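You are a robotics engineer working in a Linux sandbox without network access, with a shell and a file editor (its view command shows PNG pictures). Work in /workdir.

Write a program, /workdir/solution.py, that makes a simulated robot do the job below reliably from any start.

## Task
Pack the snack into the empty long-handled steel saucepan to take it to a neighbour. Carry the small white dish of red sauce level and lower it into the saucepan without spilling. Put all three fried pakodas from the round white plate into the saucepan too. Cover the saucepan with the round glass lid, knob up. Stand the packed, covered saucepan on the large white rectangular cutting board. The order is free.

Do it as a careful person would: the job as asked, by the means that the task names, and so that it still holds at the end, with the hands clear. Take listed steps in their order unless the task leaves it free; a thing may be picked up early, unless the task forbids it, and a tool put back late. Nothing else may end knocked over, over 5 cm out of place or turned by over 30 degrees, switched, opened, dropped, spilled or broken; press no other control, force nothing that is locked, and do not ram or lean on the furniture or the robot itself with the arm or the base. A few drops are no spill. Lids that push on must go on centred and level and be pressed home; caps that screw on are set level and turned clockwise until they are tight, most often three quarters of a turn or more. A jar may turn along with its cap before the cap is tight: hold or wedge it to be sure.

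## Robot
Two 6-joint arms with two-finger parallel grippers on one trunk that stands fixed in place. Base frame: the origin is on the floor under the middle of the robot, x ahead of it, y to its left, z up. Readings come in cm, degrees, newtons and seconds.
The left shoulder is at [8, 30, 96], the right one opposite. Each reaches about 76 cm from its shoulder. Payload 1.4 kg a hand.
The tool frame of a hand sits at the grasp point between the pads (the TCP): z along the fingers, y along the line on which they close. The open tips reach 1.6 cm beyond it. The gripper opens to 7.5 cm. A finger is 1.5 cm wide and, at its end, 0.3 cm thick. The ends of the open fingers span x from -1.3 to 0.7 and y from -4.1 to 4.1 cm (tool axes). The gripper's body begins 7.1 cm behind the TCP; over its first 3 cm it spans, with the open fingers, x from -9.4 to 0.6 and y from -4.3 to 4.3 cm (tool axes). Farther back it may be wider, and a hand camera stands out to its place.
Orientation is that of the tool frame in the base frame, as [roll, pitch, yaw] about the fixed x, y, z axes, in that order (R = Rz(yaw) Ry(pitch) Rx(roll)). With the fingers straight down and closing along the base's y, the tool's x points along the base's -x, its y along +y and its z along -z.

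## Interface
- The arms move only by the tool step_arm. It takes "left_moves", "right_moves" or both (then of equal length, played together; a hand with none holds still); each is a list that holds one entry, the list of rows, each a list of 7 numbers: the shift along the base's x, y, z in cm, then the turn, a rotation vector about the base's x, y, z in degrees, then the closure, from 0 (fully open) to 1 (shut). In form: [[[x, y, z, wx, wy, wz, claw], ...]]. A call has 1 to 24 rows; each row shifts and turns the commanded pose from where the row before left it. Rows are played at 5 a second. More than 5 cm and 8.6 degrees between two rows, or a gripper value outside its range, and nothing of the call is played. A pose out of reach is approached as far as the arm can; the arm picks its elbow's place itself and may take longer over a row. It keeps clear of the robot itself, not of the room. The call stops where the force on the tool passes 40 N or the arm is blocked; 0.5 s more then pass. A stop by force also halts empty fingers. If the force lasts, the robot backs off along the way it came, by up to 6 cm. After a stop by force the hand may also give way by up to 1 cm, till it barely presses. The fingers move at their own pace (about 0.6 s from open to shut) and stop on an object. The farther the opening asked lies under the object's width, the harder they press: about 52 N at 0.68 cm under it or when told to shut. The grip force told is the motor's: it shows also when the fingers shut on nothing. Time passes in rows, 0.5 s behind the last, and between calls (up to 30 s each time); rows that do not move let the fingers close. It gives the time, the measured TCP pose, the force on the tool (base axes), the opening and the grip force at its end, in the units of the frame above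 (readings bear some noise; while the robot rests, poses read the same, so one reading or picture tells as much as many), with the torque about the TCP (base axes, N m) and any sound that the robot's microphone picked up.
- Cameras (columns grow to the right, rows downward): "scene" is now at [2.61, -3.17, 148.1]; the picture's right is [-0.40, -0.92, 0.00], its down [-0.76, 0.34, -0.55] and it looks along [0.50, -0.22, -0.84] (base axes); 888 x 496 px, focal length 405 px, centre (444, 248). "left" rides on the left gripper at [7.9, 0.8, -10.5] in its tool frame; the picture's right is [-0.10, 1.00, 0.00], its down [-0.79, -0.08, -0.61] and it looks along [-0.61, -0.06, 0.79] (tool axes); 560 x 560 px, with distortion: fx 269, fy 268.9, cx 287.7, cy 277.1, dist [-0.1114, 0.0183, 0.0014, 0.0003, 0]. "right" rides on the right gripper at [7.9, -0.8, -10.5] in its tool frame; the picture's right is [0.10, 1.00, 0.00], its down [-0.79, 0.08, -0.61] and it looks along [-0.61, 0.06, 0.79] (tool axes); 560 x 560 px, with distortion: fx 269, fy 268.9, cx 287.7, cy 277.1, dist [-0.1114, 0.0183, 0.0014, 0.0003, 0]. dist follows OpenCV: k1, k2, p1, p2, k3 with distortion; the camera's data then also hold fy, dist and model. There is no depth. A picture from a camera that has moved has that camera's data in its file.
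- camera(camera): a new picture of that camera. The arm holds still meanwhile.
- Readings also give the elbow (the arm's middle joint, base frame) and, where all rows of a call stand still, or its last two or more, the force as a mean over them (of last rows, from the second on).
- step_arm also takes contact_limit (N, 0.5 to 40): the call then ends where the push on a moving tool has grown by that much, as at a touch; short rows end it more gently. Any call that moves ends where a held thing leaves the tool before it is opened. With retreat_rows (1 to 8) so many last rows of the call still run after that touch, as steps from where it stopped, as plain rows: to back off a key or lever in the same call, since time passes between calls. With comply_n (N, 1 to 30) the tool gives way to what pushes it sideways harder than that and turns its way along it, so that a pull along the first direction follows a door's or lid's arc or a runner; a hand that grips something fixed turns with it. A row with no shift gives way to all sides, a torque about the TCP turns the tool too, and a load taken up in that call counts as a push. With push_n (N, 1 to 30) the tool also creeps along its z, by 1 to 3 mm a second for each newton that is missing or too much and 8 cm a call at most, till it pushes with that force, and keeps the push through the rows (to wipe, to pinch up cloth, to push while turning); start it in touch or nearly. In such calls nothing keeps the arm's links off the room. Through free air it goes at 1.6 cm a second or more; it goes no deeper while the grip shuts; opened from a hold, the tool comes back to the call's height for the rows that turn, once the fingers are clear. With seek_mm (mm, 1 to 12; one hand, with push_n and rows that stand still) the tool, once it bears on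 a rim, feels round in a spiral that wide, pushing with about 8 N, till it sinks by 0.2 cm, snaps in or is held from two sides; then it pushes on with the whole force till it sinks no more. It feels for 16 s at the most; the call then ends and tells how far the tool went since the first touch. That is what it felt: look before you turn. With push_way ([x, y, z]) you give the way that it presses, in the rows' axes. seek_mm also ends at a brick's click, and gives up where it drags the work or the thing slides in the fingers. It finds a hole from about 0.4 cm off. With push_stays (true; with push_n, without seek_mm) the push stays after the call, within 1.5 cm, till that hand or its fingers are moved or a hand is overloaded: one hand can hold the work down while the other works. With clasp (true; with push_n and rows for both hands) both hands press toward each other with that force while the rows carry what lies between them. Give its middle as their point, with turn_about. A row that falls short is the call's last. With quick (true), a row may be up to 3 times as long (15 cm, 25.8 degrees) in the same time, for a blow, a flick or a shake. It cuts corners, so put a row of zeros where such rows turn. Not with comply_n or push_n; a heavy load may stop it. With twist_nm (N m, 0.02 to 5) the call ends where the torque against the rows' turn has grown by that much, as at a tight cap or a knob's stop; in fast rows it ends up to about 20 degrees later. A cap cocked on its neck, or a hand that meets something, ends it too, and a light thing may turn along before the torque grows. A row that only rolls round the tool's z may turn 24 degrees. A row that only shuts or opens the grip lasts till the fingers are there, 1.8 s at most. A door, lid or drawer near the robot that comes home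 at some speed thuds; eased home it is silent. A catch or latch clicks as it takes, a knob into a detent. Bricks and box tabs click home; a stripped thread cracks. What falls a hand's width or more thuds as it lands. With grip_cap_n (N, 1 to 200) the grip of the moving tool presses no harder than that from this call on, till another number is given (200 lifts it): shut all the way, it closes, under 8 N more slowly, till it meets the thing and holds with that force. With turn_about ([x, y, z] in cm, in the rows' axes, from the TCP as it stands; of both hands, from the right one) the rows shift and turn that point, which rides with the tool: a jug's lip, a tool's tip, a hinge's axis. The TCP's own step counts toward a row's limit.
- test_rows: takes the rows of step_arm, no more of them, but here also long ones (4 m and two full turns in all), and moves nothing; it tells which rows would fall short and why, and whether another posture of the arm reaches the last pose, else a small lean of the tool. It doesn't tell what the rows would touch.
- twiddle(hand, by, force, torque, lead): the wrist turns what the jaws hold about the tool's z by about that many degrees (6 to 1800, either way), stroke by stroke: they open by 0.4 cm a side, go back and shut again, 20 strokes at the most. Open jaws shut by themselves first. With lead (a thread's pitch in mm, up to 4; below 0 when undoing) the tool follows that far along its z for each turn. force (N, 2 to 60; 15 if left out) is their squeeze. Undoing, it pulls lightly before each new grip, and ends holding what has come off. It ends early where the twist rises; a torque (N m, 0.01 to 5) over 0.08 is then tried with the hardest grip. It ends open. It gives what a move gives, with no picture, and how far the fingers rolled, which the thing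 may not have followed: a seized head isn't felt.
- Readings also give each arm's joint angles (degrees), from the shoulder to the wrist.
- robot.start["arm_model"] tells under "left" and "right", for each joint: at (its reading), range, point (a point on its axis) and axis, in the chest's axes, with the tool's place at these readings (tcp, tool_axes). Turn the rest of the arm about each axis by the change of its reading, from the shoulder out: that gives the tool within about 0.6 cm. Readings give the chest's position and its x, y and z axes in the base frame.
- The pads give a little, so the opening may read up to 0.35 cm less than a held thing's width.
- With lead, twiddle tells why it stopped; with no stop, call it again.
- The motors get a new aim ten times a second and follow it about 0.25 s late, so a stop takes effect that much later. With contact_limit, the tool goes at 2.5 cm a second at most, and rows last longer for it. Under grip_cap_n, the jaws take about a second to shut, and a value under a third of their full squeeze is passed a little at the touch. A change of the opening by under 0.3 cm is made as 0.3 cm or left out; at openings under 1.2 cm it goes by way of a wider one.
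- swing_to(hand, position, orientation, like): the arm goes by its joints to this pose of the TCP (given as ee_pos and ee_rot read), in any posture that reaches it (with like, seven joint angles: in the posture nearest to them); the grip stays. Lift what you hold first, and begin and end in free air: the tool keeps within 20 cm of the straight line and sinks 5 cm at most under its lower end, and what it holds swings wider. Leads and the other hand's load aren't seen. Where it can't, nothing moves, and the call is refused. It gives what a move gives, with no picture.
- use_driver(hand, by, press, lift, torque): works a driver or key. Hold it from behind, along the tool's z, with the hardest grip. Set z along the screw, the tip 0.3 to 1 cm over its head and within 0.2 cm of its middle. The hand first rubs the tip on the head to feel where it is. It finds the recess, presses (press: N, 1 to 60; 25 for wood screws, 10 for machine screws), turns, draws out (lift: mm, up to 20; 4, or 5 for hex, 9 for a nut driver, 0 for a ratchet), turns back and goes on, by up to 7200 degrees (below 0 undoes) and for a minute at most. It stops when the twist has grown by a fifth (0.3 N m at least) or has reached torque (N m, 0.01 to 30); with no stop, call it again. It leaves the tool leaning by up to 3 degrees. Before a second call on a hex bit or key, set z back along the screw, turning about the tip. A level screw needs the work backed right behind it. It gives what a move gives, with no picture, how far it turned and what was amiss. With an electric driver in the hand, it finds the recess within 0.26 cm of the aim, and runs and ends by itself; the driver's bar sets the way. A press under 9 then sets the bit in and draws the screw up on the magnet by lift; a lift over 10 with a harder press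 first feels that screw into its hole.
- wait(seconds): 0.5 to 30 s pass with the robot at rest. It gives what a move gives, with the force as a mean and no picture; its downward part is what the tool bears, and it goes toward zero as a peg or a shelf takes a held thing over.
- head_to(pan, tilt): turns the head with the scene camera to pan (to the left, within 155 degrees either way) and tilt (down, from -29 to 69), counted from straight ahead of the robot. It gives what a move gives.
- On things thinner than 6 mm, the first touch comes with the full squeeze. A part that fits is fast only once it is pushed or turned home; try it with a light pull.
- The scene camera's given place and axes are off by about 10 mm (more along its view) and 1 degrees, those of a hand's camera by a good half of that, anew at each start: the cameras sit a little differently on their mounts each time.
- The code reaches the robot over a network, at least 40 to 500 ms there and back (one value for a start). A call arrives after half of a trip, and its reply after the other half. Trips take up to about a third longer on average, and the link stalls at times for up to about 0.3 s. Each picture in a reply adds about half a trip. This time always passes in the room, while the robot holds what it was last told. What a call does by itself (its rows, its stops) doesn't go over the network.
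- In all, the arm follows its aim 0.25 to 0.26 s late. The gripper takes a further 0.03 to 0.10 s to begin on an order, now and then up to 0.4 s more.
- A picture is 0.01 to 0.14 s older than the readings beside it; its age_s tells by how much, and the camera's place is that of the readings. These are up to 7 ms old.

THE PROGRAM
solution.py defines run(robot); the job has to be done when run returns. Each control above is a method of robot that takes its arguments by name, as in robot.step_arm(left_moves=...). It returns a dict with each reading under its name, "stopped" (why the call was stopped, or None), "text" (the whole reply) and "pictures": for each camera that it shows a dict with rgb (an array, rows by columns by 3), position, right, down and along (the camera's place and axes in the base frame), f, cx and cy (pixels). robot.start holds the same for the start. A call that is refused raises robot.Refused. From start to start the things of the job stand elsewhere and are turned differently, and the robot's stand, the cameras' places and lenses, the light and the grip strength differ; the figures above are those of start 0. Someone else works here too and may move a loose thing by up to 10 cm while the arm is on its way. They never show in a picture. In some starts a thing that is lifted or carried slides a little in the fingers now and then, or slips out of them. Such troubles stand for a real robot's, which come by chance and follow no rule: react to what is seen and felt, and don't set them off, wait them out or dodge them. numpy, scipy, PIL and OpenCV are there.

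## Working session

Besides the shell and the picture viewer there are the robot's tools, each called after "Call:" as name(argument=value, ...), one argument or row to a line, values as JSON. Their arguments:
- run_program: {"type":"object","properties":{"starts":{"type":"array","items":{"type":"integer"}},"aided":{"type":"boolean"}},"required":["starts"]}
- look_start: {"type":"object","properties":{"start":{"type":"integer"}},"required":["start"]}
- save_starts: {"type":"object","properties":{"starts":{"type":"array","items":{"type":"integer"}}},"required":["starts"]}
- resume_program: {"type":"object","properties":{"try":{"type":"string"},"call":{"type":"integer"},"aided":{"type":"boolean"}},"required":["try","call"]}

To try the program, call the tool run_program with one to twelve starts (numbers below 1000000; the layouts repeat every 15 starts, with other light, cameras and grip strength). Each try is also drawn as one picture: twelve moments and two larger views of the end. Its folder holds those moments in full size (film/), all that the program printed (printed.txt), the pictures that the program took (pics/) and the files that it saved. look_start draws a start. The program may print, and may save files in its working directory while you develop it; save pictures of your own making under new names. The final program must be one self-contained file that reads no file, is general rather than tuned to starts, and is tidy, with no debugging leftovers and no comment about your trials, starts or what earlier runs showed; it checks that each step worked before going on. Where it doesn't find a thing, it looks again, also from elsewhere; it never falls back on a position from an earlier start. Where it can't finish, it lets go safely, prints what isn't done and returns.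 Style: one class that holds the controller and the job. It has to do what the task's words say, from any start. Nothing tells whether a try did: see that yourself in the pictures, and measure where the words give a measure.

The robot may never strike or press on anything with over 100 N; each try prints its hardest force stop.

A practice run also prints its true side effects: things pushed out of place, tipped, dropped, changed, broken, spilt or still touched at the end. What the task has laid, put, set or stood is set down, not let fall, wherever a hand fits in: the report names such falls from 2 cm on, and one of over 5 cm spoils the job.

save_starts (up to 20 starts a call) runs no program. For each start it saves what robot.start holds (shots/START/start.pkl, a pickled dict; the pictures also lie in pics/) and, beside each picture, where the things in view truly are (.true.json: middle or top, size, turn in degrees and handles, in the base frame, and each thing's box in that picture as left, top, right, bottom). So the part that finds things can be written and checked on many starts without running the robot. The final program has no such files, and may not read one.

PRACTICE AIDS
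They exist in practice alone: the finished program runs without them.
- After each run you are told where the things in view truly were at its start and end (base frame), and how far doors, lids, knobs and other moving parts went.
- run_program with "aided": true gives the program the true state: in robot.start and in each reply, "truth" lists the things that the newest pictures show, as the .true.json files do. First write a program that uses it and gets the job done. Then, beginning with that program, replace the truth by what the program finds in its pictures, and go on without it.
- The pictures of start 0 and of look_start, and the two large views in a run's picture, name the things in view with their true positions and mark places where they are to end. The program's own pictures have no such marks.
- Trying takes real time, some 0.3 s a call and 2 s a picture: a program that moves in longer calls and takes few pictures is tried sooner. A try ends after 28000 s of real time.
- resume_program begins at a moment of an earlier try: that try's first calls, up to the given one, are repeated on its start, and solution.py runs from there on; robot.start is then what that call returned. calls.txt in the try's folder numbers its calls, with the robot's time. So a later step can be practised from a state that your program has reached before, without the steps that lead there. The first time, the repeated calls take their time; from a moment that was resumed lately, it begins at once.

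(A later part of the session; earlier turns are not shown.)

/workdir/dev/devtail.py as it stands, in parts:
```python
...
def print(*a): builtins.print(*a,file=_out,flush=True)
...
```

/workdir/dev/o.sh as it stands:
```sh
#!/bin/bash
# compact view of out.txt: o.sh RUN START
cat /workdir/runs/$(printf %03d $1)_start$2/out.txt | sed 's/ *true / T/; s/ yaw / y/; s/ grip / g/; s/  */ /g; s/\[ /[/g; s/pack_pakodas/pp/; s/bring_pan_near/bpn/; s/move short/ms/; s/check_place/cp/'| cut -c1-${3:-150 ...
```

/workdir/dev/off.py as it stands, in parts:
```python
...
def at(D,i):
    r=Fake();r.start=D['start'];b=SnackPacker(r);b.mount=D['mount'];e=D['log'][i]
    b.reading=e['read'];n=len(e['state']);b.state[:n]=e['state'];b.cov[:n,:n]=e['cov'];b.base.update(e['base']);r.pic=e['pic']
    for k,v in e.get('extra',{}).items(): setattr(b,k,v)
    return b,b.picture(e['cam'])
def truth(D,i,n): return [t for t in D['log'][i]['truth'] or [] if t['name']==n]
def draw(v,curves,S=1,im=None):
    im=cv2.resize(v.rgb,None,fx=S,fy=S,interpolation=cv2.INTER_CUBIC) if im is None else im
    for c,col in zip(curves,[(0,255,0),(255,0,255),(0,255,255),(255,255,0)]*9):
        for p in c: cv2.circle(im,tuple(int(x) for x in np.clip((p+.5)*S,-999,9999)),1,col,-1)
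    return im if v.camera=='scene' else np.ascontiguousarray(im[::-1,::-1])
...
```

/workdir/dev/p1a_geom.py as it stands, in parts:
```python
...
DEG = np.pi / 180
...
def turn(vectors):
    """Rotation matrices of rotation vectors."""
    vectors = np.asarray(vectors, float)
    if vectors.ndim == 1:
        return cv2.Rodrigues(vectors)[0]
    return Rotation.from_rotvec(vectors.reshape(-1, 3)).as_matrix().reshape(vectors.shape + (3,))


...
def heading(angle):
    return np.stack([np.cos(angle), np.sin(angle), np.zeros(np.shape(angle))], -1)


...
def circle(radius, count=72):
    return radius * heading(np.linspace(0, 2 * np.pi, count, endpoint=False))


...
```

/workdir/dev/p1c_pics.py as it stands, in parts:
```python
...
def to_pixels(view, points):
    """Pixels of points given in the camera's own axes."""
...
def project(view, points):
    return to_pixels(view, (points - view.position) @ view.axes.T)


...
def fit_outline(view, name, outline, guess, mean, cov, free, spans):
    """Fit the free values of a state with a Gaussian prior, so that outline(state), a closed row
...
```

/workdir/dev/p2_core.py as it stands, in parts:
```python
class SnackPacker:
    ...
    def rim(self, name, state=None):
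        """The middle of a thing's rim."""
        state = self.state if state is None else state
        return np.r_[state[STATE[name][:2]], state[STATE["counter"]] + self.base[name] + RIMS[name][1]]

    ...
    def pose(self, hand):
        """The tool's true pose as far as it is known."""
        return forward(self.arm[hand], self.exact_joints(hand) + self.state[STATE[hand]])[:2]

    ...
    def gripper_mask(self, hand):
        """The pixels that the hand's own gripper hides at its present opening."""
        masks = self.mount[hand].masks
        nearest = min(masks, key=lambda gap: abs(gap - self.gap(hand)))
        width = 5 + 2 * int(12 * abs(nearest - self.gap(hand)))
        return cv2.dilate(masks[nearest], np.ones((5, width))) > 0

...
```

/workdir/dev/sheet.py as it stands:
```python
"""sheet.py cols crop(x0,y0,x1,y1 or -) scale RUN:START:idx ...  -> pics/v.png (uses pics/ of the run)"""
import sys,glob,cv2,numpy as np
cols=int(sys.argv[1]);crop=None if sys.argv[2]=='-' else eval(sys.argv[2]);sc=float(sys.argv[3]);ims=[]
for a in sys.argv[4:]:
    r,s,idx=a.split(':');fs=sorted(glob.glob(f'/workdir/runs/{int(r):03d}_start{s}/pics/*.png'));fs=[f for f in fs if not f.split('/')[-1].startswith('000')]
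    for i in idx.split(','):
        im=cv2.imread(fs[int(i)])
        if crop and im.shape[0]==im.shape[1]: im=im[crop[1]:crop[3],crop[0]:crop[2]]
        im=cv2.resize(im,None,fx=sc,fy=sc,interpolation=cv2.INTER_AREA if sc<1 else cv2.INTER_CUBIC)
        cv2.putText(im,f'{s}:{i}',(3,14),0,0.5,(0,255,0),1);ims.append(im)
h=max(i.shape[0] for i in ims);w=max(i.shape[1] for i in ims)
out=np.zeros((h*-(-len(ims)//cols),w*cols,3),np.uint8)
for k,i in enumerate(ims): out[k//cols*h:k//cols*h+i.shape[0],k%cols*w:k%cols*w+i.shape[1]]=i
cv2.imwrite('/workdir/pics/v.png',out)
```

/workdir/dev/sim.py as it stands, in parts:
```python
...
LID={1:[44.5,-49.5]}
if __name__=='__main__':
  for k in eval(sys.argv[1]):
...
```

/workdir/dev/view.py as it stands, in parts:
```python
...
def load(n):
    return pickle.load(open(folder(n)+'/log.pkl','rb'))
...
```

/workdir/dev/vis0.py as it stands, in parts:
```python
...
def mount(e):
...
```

```bash
cd /workdir; ls runs | tail -30
```

```text
005_start7
005_start8
006_start5
007_start0
008_start0
009_start0
010_start0
011_start0
011_start4
011_start9
012_start0
012_start1
012_start13
012_start14
012_start2
012_start5
012_start8
012_start9
013_start0
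013_start1
013_start12
013_start13
013_start14
013_start2
013_start3
013_start4
013_start5
013_start7
013_start8
013_start9
```

```bash
cd /workdir/dev; for s in 8 14; do echo START $s; ./o.sh 13 $s 120 | awk '/== take lid/{f=1} f' | grep -E "LID|let go|landed|wiggled|pan T|Setback" | head -42; done
```

```text
START 8
 pan T[47. -5. 91.9] y0.0 tilt 0 [87.0, 96.7] err [-0.03 0.4 ]
[48 95.8s] landed 0.88 [0.21 0.22 0.88] right [45.89 -4.21 101.71] gap 3.94 g56.1 F [0.3, -1.1, -0.6]
 let go lid T[45.8 -4.4 98.9] y4.0 tilt 8 [94.4, 103.4] err [0.18 0.27]
LID 1.3 0 [-1.29 0.17 0. ]
 pan T[47. -5. 91.9] y0.0 tilt 0 [87.0, 96.7] 
 pan T[47. -5. 91.9] y0.0 tilt 0 [87.0, 96.7] err [-0.13 0.43]
[75 148.8s] landed 0.47 [0.18 0.07 0.47] right [47.95 -4.45 101.24] gap 3.9 g55.6 F [-3.2, -1.3, -1.2]
 let go lid T[46.9 -5.1 98.5] y4.0 tilt 0 [95.6, 101.5] err [1.13 0.65]
LID 0.9 0 [0.9 0.05 0. ]
 pan T[47. -5. 91.9] y0.0 tilt 0 [87.0, 96.7] 
 pan T[46.6 -5.2 91.9] y0.0 tilt 0 [87.0, 96.7] err [0.37 0.62]
[97 192.5s] landed 0.64 [0.07 0.2 0.64] right [48.01 -3.51 101.26] gap 3.97 g56.0 F [0.7, -1.2, -1.3]
[98 196.5s] wiggled right [48.57 -3.54 101.27] gap 3.97 g55.4 F [5.2, 0.9, 2.8]
 pan T[47.23 -5.72 91.9 ] y5.0 tilt 0 [87.0, 96.7] 
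 let go lid T[48.2 -4.4 98.9] y3.0 tilt 9 [94.0, 103.8] err [0.46 0.96]
LID 1.3 1 [0.96 0.87 0. ]
 pan T[47.23 -5.72 91.9 ] y5.0 tilt 0 [87.0, 96.7] 
 pan T[47.23 -5.72 91.9 ] y5.0 tilt 0 [87.0, 96.7] err [-0.2 1.19]
[125 249.1s] landed 0.31 [0.06 0.05 0.31] right [47.65 -4.72 101.02] gap 4.0 g55.5 F [-2.0, -0.2, 1.1]
 let go lid T[48.3 -4.4 98.9] y3.0 tilt 9 [94.0, 103.9] err [-0.62 -0.3 ]
LID 0.6 0 [0.55 -0.23 0. ]
 pan T[47.23 -5.72 91.9 ] y5.0 tilt 0 [87.0, 96.7] 
 pan T[47.23 -5.72 91.9 ] y5.0 tilt 0 [87.0, 96.7] err [-0.17 1.24]
[150 298.1s] landed 0.72 [0.03 0.07 0.72] right [48.71 -3.88 101.35] gap 4.0 g56.1 F [0.7, -0.8, 0.7]
[151 302.1s] wiggled right [49.03 -3.73 101.29] gap 4.0 g55.5 F [3.9, 1.3, 2.1]
 pan T[47.3 -6.2 91.9] y9.0 tilt 0 [87.0, 96.7] 
 let go lid T[50. -2.9 99.2] y20.0 tilt 0 [96.3, 102.2] err [-0.82 -0.82]
LID 1.7 1 [1.61 0.53 0. ]
 pan T[47.3 -6.2 91.9] y9.0 tilt 0 [87.0, 96.7] 
Setback the right hand can't get at the lid
START 14
 pan T[44.69 -7.05 91.9 ] y150.0 tilt 0 [87.0, 96.7] err [-0.42 0.04]
[47 88.8s] landed 0.85 [0.15 0.03 0.85] right [43.46 -7.84 101.75] gap 3.95 g54.8 F [0.4, -0.5, 0.3]
 let go lid T[43.7 -7.6 98.9] y116.0 tilt 7 [94.8, 102.9] err [-0.16 -0.26]
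LID 1.3 0 [-0.96 -0.87 0. ]
 pan T[44.69 -7.05 91.9 ] y150.0 tilt 0 [87.0, 96.7] 
 pan T[44.69 -7.05 91.9 ] y150.0 tilt 0 [87.0, 96.7] err [-0.47 0.03]
[69 131.2s] landed 0.40 [-0.03 -0.18 0.4 ] right [43.32 -7.46 100.97] gap 3.92 g54.8 F [-3.1, -0.7, -0.2]
 let go lid T[43.3 -7.6 98.9] y115.0 tilt 8 [94.7, 103.2] err [0.02 0.17]
LID 0.9 0 [-0.86 -0.27 0. ]
 pan T[44.69 -7.05 91.9 ] y150.0 tilt 0 [87.0, 96.7] 
 pan T[44.69 -7.05 91.9 ] y150.0 tilt 0 [87.0, 96.7] err [-0.53 0.08]
[94 177.3s] landed 0.85 [0.25 -0.18 0.85] right [44.27 -5.86 101.62] gap 3.92 g54.6 F [-1.9, -0.7, -1.1]
[95 181.4s] wiggled right [44.8 -6.25 101.06] gap 3.92 g55.2 F [4.7, -0.4, 2.2]
 pan T[45.72 -6.31 91.9 ] y155.0 tilt 0 [87.0, 96.7] 
 let go lid T[44.8 -6.9 98.9] y112.0 tilt 5 [95.1, 102.7] err [-0. 0.65]
LID 1.3 1 [-0.13 1.29 0. ]
 pan T[45.72 -6.31 91.9 ] y155.0 tilt 0 [87.0, 96.7] 
 pan T[45.72 -6.31 91.9 ] y155.0 tilt 0 [87.0, 96.7] err [-1.68 -0.67]
[118 225.4s] landed 0.20 [-0.02 -0.02 0.2 ] right [44.22 -7.56 100.98] gap 3.92 g54.4 F [-0.4, -0.2, 2.7]
 let go lid T[44.4 -7.6 99. ] y112.0 tilt 10 [94.1, 103.8] err [-0.15 0.04]
LID 0.6 0 [0.2 -0.57 0. ]
 pan T[45.72 -6.31 91.9 ] y155.0 tilt 0 [87.0, 96.7] 
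 pan T[45.72 -6.31 91.9 ] y155.0 tilt 0 [87.0, 96.7] err [-1.67 -0.72]
[144 276.7s] landed 0.34 [-0.14 0.06 0.34] right [42.91 -8.35 101.32] gap 3.84 g54.9 F [-1.6, -2.0, 1.9]
[145 280.7s] wiggled right [43.79 -8.12 101.26] gap 3.84 g55.2 F [4.9, 1.8, 1.4]
 pan T[45.72 -6.31 91.9 ] y155.0 tilt 0 [87.0, 96.7] 
 let go lid T[42.8 -9.3 99.2] y111.0 tilt 0 [96.3, 102.2] err [1.12 1.24]
LID 1.7 1 [-1. -1.37 0. ]
 pan T[45.72 -6.31 91.9 ] y155.0 tilt 0 [87.0, 96.7] 
Setback the right hand can't get at the lid
```

```bash
cd /workdir; for s in 0 1 2 5 8 9 13 14; do echo S$s; dev/o.sh 12 $s 120 | awk '/== set_down lid/{f=1} f' | grep -E "lid T|pan T|landed" | tail -7; done; for s in 0 4 9; do echo S$s;  dev/o.sh 11 $s 120 | awk '/== set_down lid/{f=1} f' | grep -E "lid T|pan T|landed" | tail -7; done
```

```text
S0
S1
S2
S5
 seen pan T[68.22 -28.92 93. ] y-66.0 tilt 0 [88.1, 97.8] err [0.38 -1.22]
 lid T[67.7 -28.9 101.5] y-144.0 tilt 2 [98.2, 104.7] 
[230 460.6s] landed 0.37 [0.48 -0.05 0.37] right [69.09 -30.19 101.99] gap 3.89 g50.5 F [7.2, 0.4, 2.4]
 lid T[68.2 -28.9 99.6] y-144.0 tilt 0 [96.7, 102.5] 
 let go lid T[68.2 -28.9 99.6] y-144.0 tilt 0 [96.7, 102.5] err [1.03 -1.26]
 seen lid T[68.2 -28.9 99.6] y-144.0 tilt 0 [96.7, 102.5] err [0.52 -0.97]
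 seen pan T[68.22 -28.92 93. ] y-66.0 tilt 0 [88.1, 97.8] err [0.44 -0.98]
S8
 seen pan T[68.66 -29.16 93. ] y-67.0 tilt 0 [88.1, 97.8] err [0.18 0.73]
 lid T[67.4 -28.2 101.5] y13.0 tilt 1 [98.5, 104.6] 
[226 458.7s] landed 0.72 [0.26 0.13 0.72] right [69.09 -28.3 102.26] gap 3.81 g55.9 F [-5.0, -1.3, -2.0]
 lid T[67.6 -28.1 100.3] y13.0 tilt 2 [97.0, 103.5] 
 let go lid T[67.8 -28.3 100. ] y13.0 tilt 7 [95.7, 104.3] err [1.37 0.04]
 seen lid T[67.8 -28.3 100. ] y13.0 tilt 7 [95.7, 104.3] err [1.37 0.04]
 seen pan T[68.66 -29.16 93. ] y-67.0 tilt 0 [88.1, 97.8] err [1.01 0.32]
S9
S13
 lid T[64.5 -29.1 104. ] y161.0 tilt 1 [100.9, 107.2] 
 NOT SEEN pan T[68.88 -27.99 93. ] y-126.0 tilt 0 [88.1, 97.8] err [-3.03 0. ]
 NOT SEEN pan T[68.88 -27.99 93. ] y-126.0 tilt 0 [88.1, 97.8] err [-3.03 0. ]
S14
 NOT SEEN pan T[69.44 -27.16 93. ] y130.0 tilt 0 [88.1, 97.8] err [-0.21 0.58]
 lid T[69.4 -26.8 101.2] y108.0 tilt 1 [98.1, 104.2] 
[233 461.0s] landed 0.55 [0.16 -0.04 0.55] right [69.39 -26.61 102.65] gap 3.95 g55.0 F [-2.3, -0.4, -1.3]
 lid T[69.4 -27.2 99.6] y108.0 tilt 0 [96.7, 102.5] 
 let go lid T[69.4 -27.2 99.6] y108.0 tilt 0 [96.7, 102.5] err [0.06 0.55]
 seen lid T[69.4 -27.2 99.6] y108.0 tilt 0 [96.7, 102.5] err [-0.07 0.41]
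 seen pan T[69.54 -27.16 93. ] y130.0 tilt 0 [88.1, 97.8] err [-0.29 0.41]
S0
S4
 NOT SEEN lid T[49.5 -34.3 94.1] y38.0 tilt 37 [84.1, 104.2] err [4.97 -1.45]
 NOT SEEN pan T[65.87 -38.06 93. ] y-73.0 tilt 0 [88.1, 97.8] err [-11.4 2.31]
 NOT SEEN lid T[49.5 -34.3 94.1] y38.0 tilt 37 [84.1, 104.2] err [4.97 -1.45]
 seen lid T[49.5 -34.3 94.1] y38.0 tilt 37 [84.1, 104.2] err [25.22 -24.23]
 seen lid T[49.5 -34.3 94.1] y38.0 tilt 37 [84.1, 104.2] err [25.27 -24.26]
 seen lid T[49.5 -34.3 94.1] y38.0 tilt 37 [84.1, 104.2] err [25.31 -24.28]
 seen lid T[49.5 -34.3 94.1] y38.0 tilt 37 [84.1, 104.2] err [25.33 -24.3 ]
S9
```

```bash
cd /workdir; python3 dev/sheet.py 3 - 1 13:5:17,18,19 13:8:18,19,24; python3 - <<'E'
import cv2
im=cv2.imread('/workdir/pics/v.png');print(im.shape)
E
```

```text
(1120, 2664, 3)
```

View /workdir/pics/v.png

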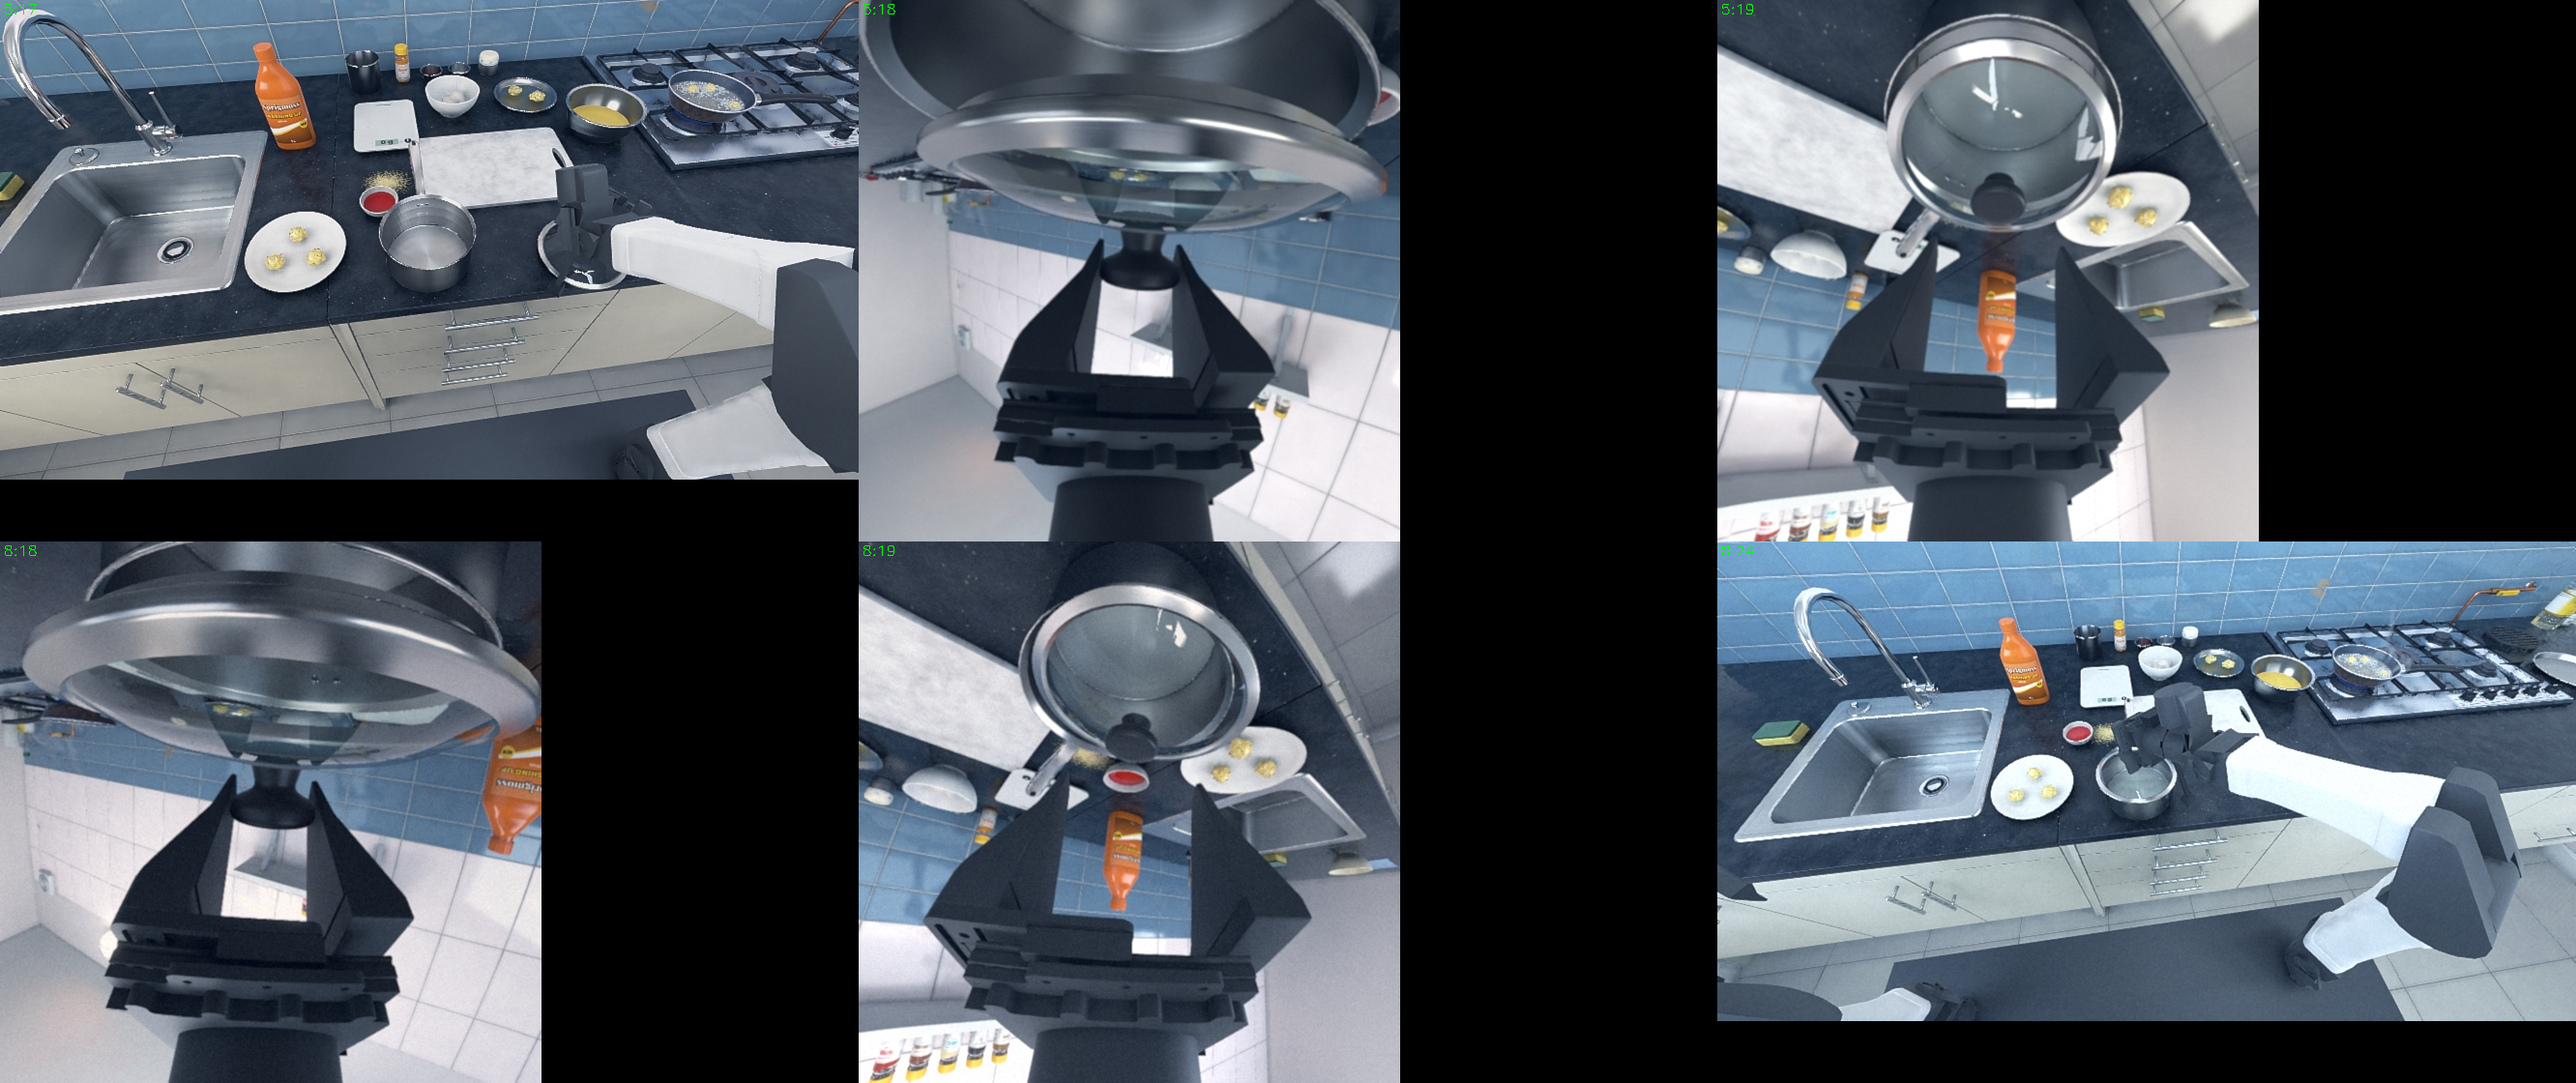

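```bash
cd /workdir/dev; cat > t_lid.py <<'E'
from off import *
ims=[]
def fit_lid(b,v,h,middle,up,spans=(30,20,12,8,5,3,3)):
    tcp,tool=b.pose(h);m=b.mount[h]
    def outline(x): return ((circle(9.0,144)@turn(np.r_[x[3:],0]).T+x[:3])@tool+middle-m.position)@m.axes.T
    v.hidden=b.gripper_mask(h)
    f=fit_outline(v,'lid',outline,np.zeros(5),np.zeros(5),np.diag(np.array([.6,.6,.6,4*DEG,4*DEG])**2),range(5),spans)
    return f,to_pixels(v,outline(f.state)),to_pixels(v,outline(np.zeros(5)))
for s in (5,8,14):
    D=pickle.load(open(f'/workdir/runs/013_start{s}/log.pkl','rb'))
    for i,e in enumerate(D['log']):
        if e['cam']=='right' and e['extra'].get('held') and e['extra']['held'].name=='lid':
            b,v=at(D,i);f,p,p0=fit_lid(b,v,'right',b.held.middle,None)
            L=truth(D,i,'saucepan lid')[0];tcp,tool=b.pose('right')
            print(s,i,'fit',f.state[:3],f.state[3:]/DEG,'sup %.2f match %.2f'%(f.support,f.match),'true tilt',L['tilt'],'est-true',tcp+tool@b.held.middle+f.state[:3]-L['centre'])
            ims.append(draw(v,[p,p0])[260:])
ims=ims[:15];cv2.imwrite('/workdir/pics/v.png',np.vstack([np.hstack(ims[k:k+3]) for k in range(0,15,3)])[...,::-1])
E
python3 t_lid.py
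```

```text
5 18 fit [-0.44 -0.14 -0.3 ] [-0.78  3.5 ] sup 0.37 match 0.37 true tilt 1 est-true [ 0.02 -0.56 -2.07]
5 23 fit [-0.21 -1.07  0.16] [-0.03  0.08] sup 0.30 match 0.31 true tilt 5 est-true [-0.26 -1.76 -2.02]
5 28 fit [-0.51 -0.88  0.38] [-0.47 -0.57] sup 0.28 match 0.30 true tilt 6 est-true [-0.64 -1.76 -1.9 ]
5 35 fit [-0.61 -0.91  0.28] [-0.61 -0.11] sup 0.28 match 0.32 true tilt 12 est-true [-1.92 -2.18 -2.11]
5 40 fit [-0.29 -0.4   0.36] [ 0.59 -2.86] sup 0.32 match 0.33 true tilt 9 est-true [-0.82 -1.41 -1.86]
5 45 fit [-0.16 -0.25  0.34] [ 0.71 -3.41] sup 0.31 match 0.31 true tilt 9 est-true [-1.07 -1.21 -1.89]
8 18 fit [0.02 0.01 0.26] [-0.22 -2.13] sup 0.65 match 0.67 true tilt 2 est-true [ 0.38  0.15 -1.34]
8 25 fit [-0.33 -0.3   0.2 ] [1.25 1.92] sup 0.29 match 0.33 true tilt 6 est-true [ 0.49 -0.06 -1.83]
8 30 fit [ 0.13 -0.26  0.33] [ 2.11 -1.94] sup 0.55 match 0.56 true tilt 2 est-true [ 0.35  0.2  -1.43]
8 36 fit [-0.22 -0.56  0.54] [-0.01  0.63] sup 0.30 match 0.35 true tilt 8 est-true [-1.   -0.77 -1.51]
8 41 fit [ 0.51  0.9  -0.2 ] [ 1.48 -1.18] sup 0.33 match 0.33 true tilt 8 est-true [-0.02  0.55 -2.33]
14 18 fit [ 0.46 -0.67 -0.56] [-1.11  3.32] sup 0.28 match 0.28 true tilt 0 est-true [ 0.39 -0.72 -2.22]
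14 23 fit [ 0.21 -0.14  0.66] [ 1.74 -0.78] sup 0.42 match 0.42 true tilt 7 est-true [ 0.3   0.15 -1.29]
14 28 fit [-0.35 -0.07 -0.51] [-4.19  7.34] sup 0.42 match 0.43 true tilt 9 est-true [-0.3   0.22 -2.58]
14 33 fit [-0.76 -0.28 -0.19] [-2.44  4.15] sup 0.40 match 0.45 true tilt 6 est-true [-0.73 -0.06 -2.21]
14 40 fit [-0.36  0.37 -1.37] [-4.51  3.29] sup 0.47 match 0.52 true tilt 10 est-true [ 0.49  1.16 -3.57]
```

View /workdir/pics/v.png

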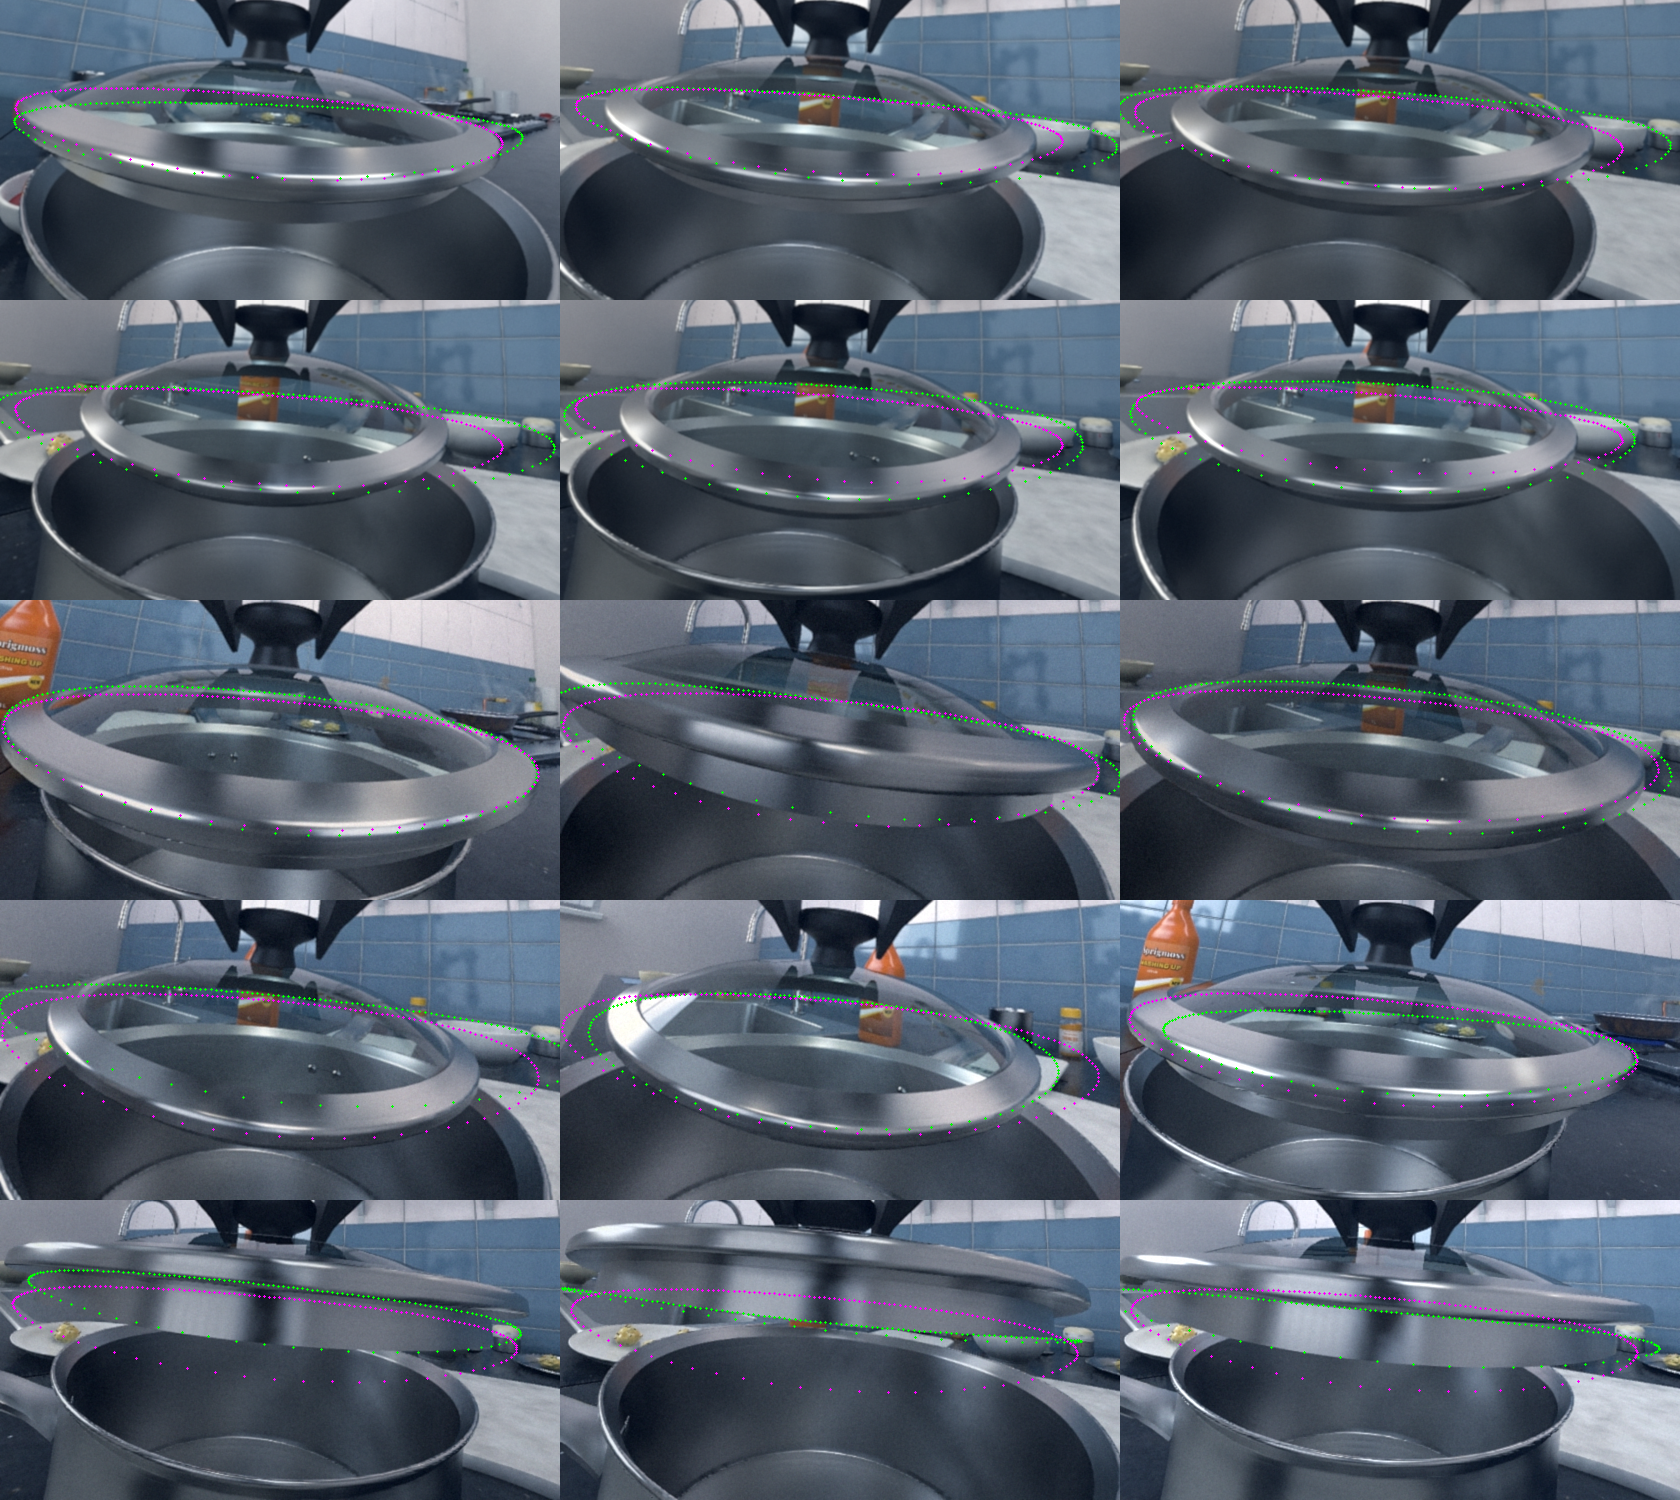

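```bash
cd /workdir/dev; cat > t_lid2.py <<'E'
from off import *
items=[]
for r,s in ((13,5),(13,8),(13,14),(12,5),(12,8),(12,14)):
    D=pickle.load(open(f'/workdir/runs/{r:03d}_start{s}/log.pkl','rb'))
    for i,e in enumerate(D['log']):
        L=truth(D,i,'saucepan lid');Pn=truth(D,i,'saucepan')
        if e['cam']=='right' and not e['extra'].get('held') and L and L[0]['centre'][2]>95:
            b,v=at(D,i);c=np.array(Pn[0]['centre'])-8.3*heading(Pn[0]['yaw']*DEG) if Pn else np.zeros(3)
            items.append(dict(id=(r,s,i),b=b,v=v,tilt=L[0]['tilt'],off=(np.array(L[0]['centre'])-c)[:2],tag=e['tag']))
            print(r,s,i,e['tag'],L[0]['tilt'],items[-1]['off'],'eye',v.position-b.rim('lid'))
if __name__=='__main__':
    ims=[]
    for it in items:
        p=project(it['v'],it['b'].rim('lid')).astype(int);im=np.pad(it['v'].rgb,((200,200),(200,200),(0,0)))[p[1]+50:p[1]+350,p[0]+50:p[0]+350][::-1,::-1].copy()
        cv2.putText(im,f"{it['id']} t{it['tilt']}",(3,14),0,0.5,(0,255,0),1);ims.append(im)
    ims=ims[::2]+[i for i,it in zip(ims,items) if it['tilt']==0][-6:];ims=ims[:24];ims+=[ims[0]*0]*(24-len(ims))
    cv2.imwrite('/workdir/pics/v.png',np.vstack([np.hstack(ims[k:k+6]) for k in range(0,24,6)])[...,::-1])
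E
python3 t_lid2.py
```

```text
13 5 19 look_at 6 [0.9 0.6] eye [-13.48  -9.04  16.03]
13 5 21 take/look_at 6 [0.9 0.6] eye [-15.52 -11.33  13.27]
13 5 24 look_at 7 [1.2 0.4] eye [-13.47  -9.31  17.07]
13 5 26 take/look_at 7 [1.2 0.4] eye [-15.66 -11.2   13.23]
13 5 29 look_at 14 [2.27 0.82] eye [-13.76  -9.07  17.04]
13 5 30 look_at 14 [2.27 0.82] eye [-14.7  -11.51  12.9 ]
13 5 31 look_at 14 [2.27 0.82] eye [-18.64   3.54  13.63]
13 5 33 take/look_at 14 [2.27 0.82] eye [-15.72 -11.21  13.16]
13 5 36 look_at 11 [1.57 1.12] eye [-13.61  -9.27  17.01]
13 5 38 take/look_at 11 [1.57 1.12] eye [-15.9  -11.18  13.23]
13 5 41 look_at 11 [1.65 1.18] eye [-13.8   -9.12  16.99]
13 5 43 take/look_at 11 [1.65 1.18] eye [-15.89 -10.79  13.18]
13 5 46 look_at 0 [2.15 2.68] eye [-13.59  -9.29  17.02]
13 8 19 look_at 8 [-1.2  0.6] eye [-13.19  -9.48  16.48]
13 8 20 look_at 8 [-1.2  0.6] eye [ -7.7  -14.32  16.46]
13 8 21 look_at 8 [-1.2  0.6] eye [-15.67  -3.71  16.2 ]
13 8 23 take/look_at 8 [-1.2  0.6] eye [-15.31 -11.62  13.21]
13 8 26 look_at 0 [-0.1 -0.1] eye [-13.64  -9.3   17.15]
13 8 28 take/look_at 0 [-0.1 -0.1] eye [-15.55 -11.38  13.25]
13 8 31 look_at 9 [0.97 1.32] eye [-13.4   -9.51  17.12]
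13 8 32 look_at 9 [0.97 1.32] eye [-14.12 -12.25  12.74]
13 8 34 take/look_at 9 [0.97 1.32] eye [-15.73 -11.31  13.42]
13 8 37 look_at 9 [1.07 1.32] eye [-13.54  -9.4   17.14]
13 8 39 take/look_at 9 [1.07 1.32] eye [-15.66 -11.24  13.07]
13 8 42 look_at 0 [2.7 3.3] eye [-13.34  -9.62  17.25]
13 14 19 look_at 7 [-0.99 -0.55] eye [-13.69  -9.21  16.72]
13 14 21 take/look_at 7 [-0.99 -0.55] eye [-16.3  -11.81  19.9 ]
13 14 24 look_at 8 [-1.39 -0.55] eye [-13.39  -9.41  16.99]
13 14 26 take/look_at 8 [-1.39 -0.55] eye [-16.19 -11.71  19.98]
13 14 29 look_at 5 [-0.92 -0.59] eye [-13.51  -9.47  16.8 ]
13 14 31 take/look_at 5 [-0.92 -0.59] eye [-16.31 -11.64  19.81]
13 14 34 look_at 10 [-1.32 -1.29] eye [-13.63  -9.29  16.81]
13 14 36 take/look_at 10 [-1.32 -1.29] eye [-16.07 -11.72  19.96]
13 14 38 take/look_at 10 [-1.32 -1.29] eye [-20.4   -5.55   9.54]
13 14 41 look_at 0 [-3.02 -3.09] eye [-13.61  -9.19  16.79]Traceback (most recent call last):
  File "/workdir/dev/t_lid2.py", line 4, in <module>
    D=pickle.load(open(f'/workdir/runs/{r:03d}_start{s}/log.pkl','rb'))
EOFError: Ran out of input
```

View /workdir/pics/v.png

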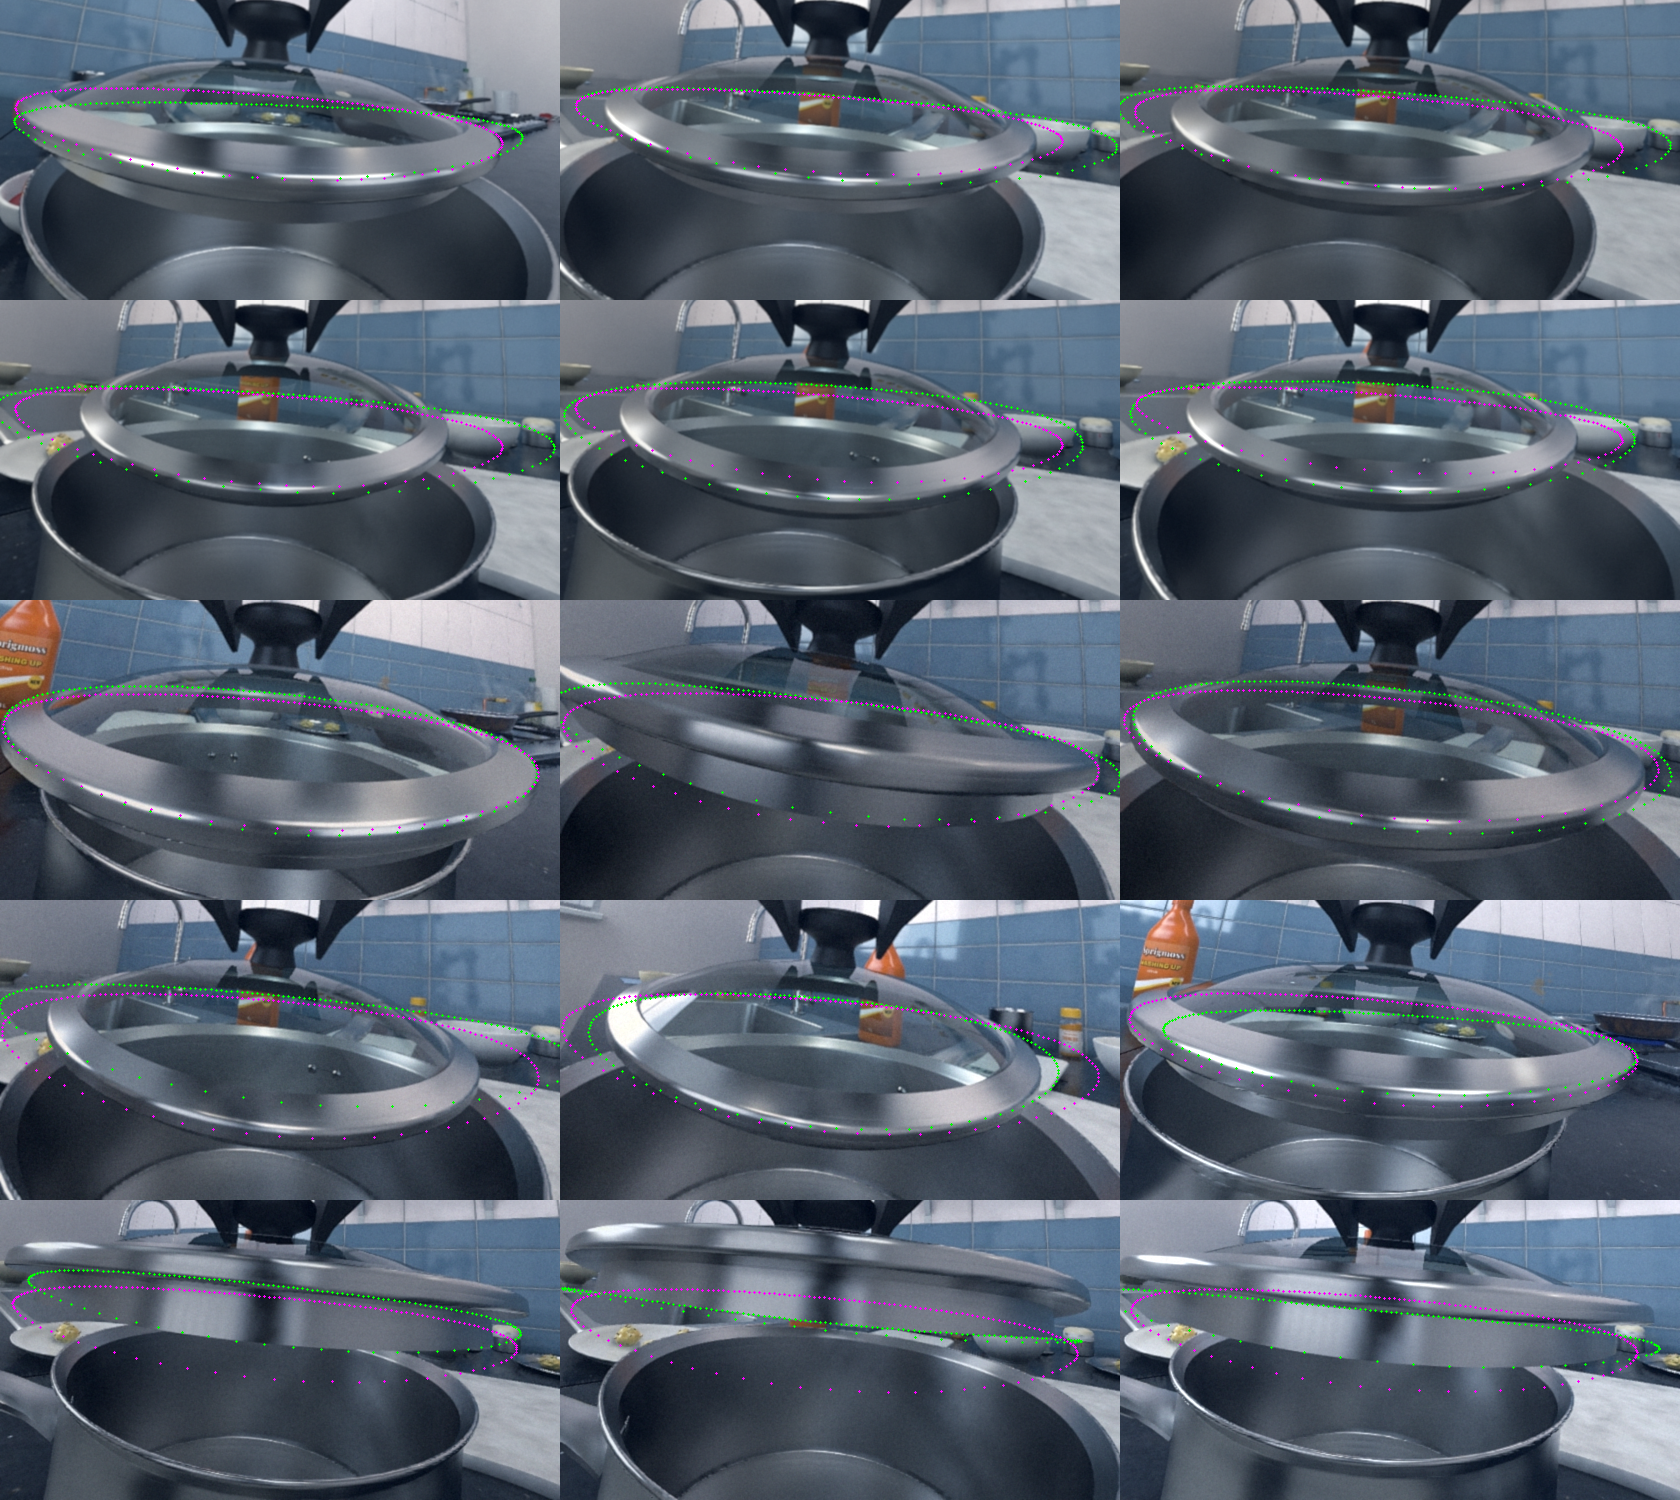

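```bash
cd /workdir/dev; sed -i 's/,(12,5),(12,8),(12,14))/)/; s/^            print(r,s,i/            0 and print(r,s,i/' t_lid2.py; sed -i 's/ims=ims\[:24\];ims+=\[ims\[0\]\*0\]\*(24-len(ims))/ims=ims[1:7]+ims[7:13]+ims[-6:]/; s/range(0,24,6)/range(0,18,6)/' t_lid2.py; python3 t_lid2.py && echo ok
```

```text
ok
```

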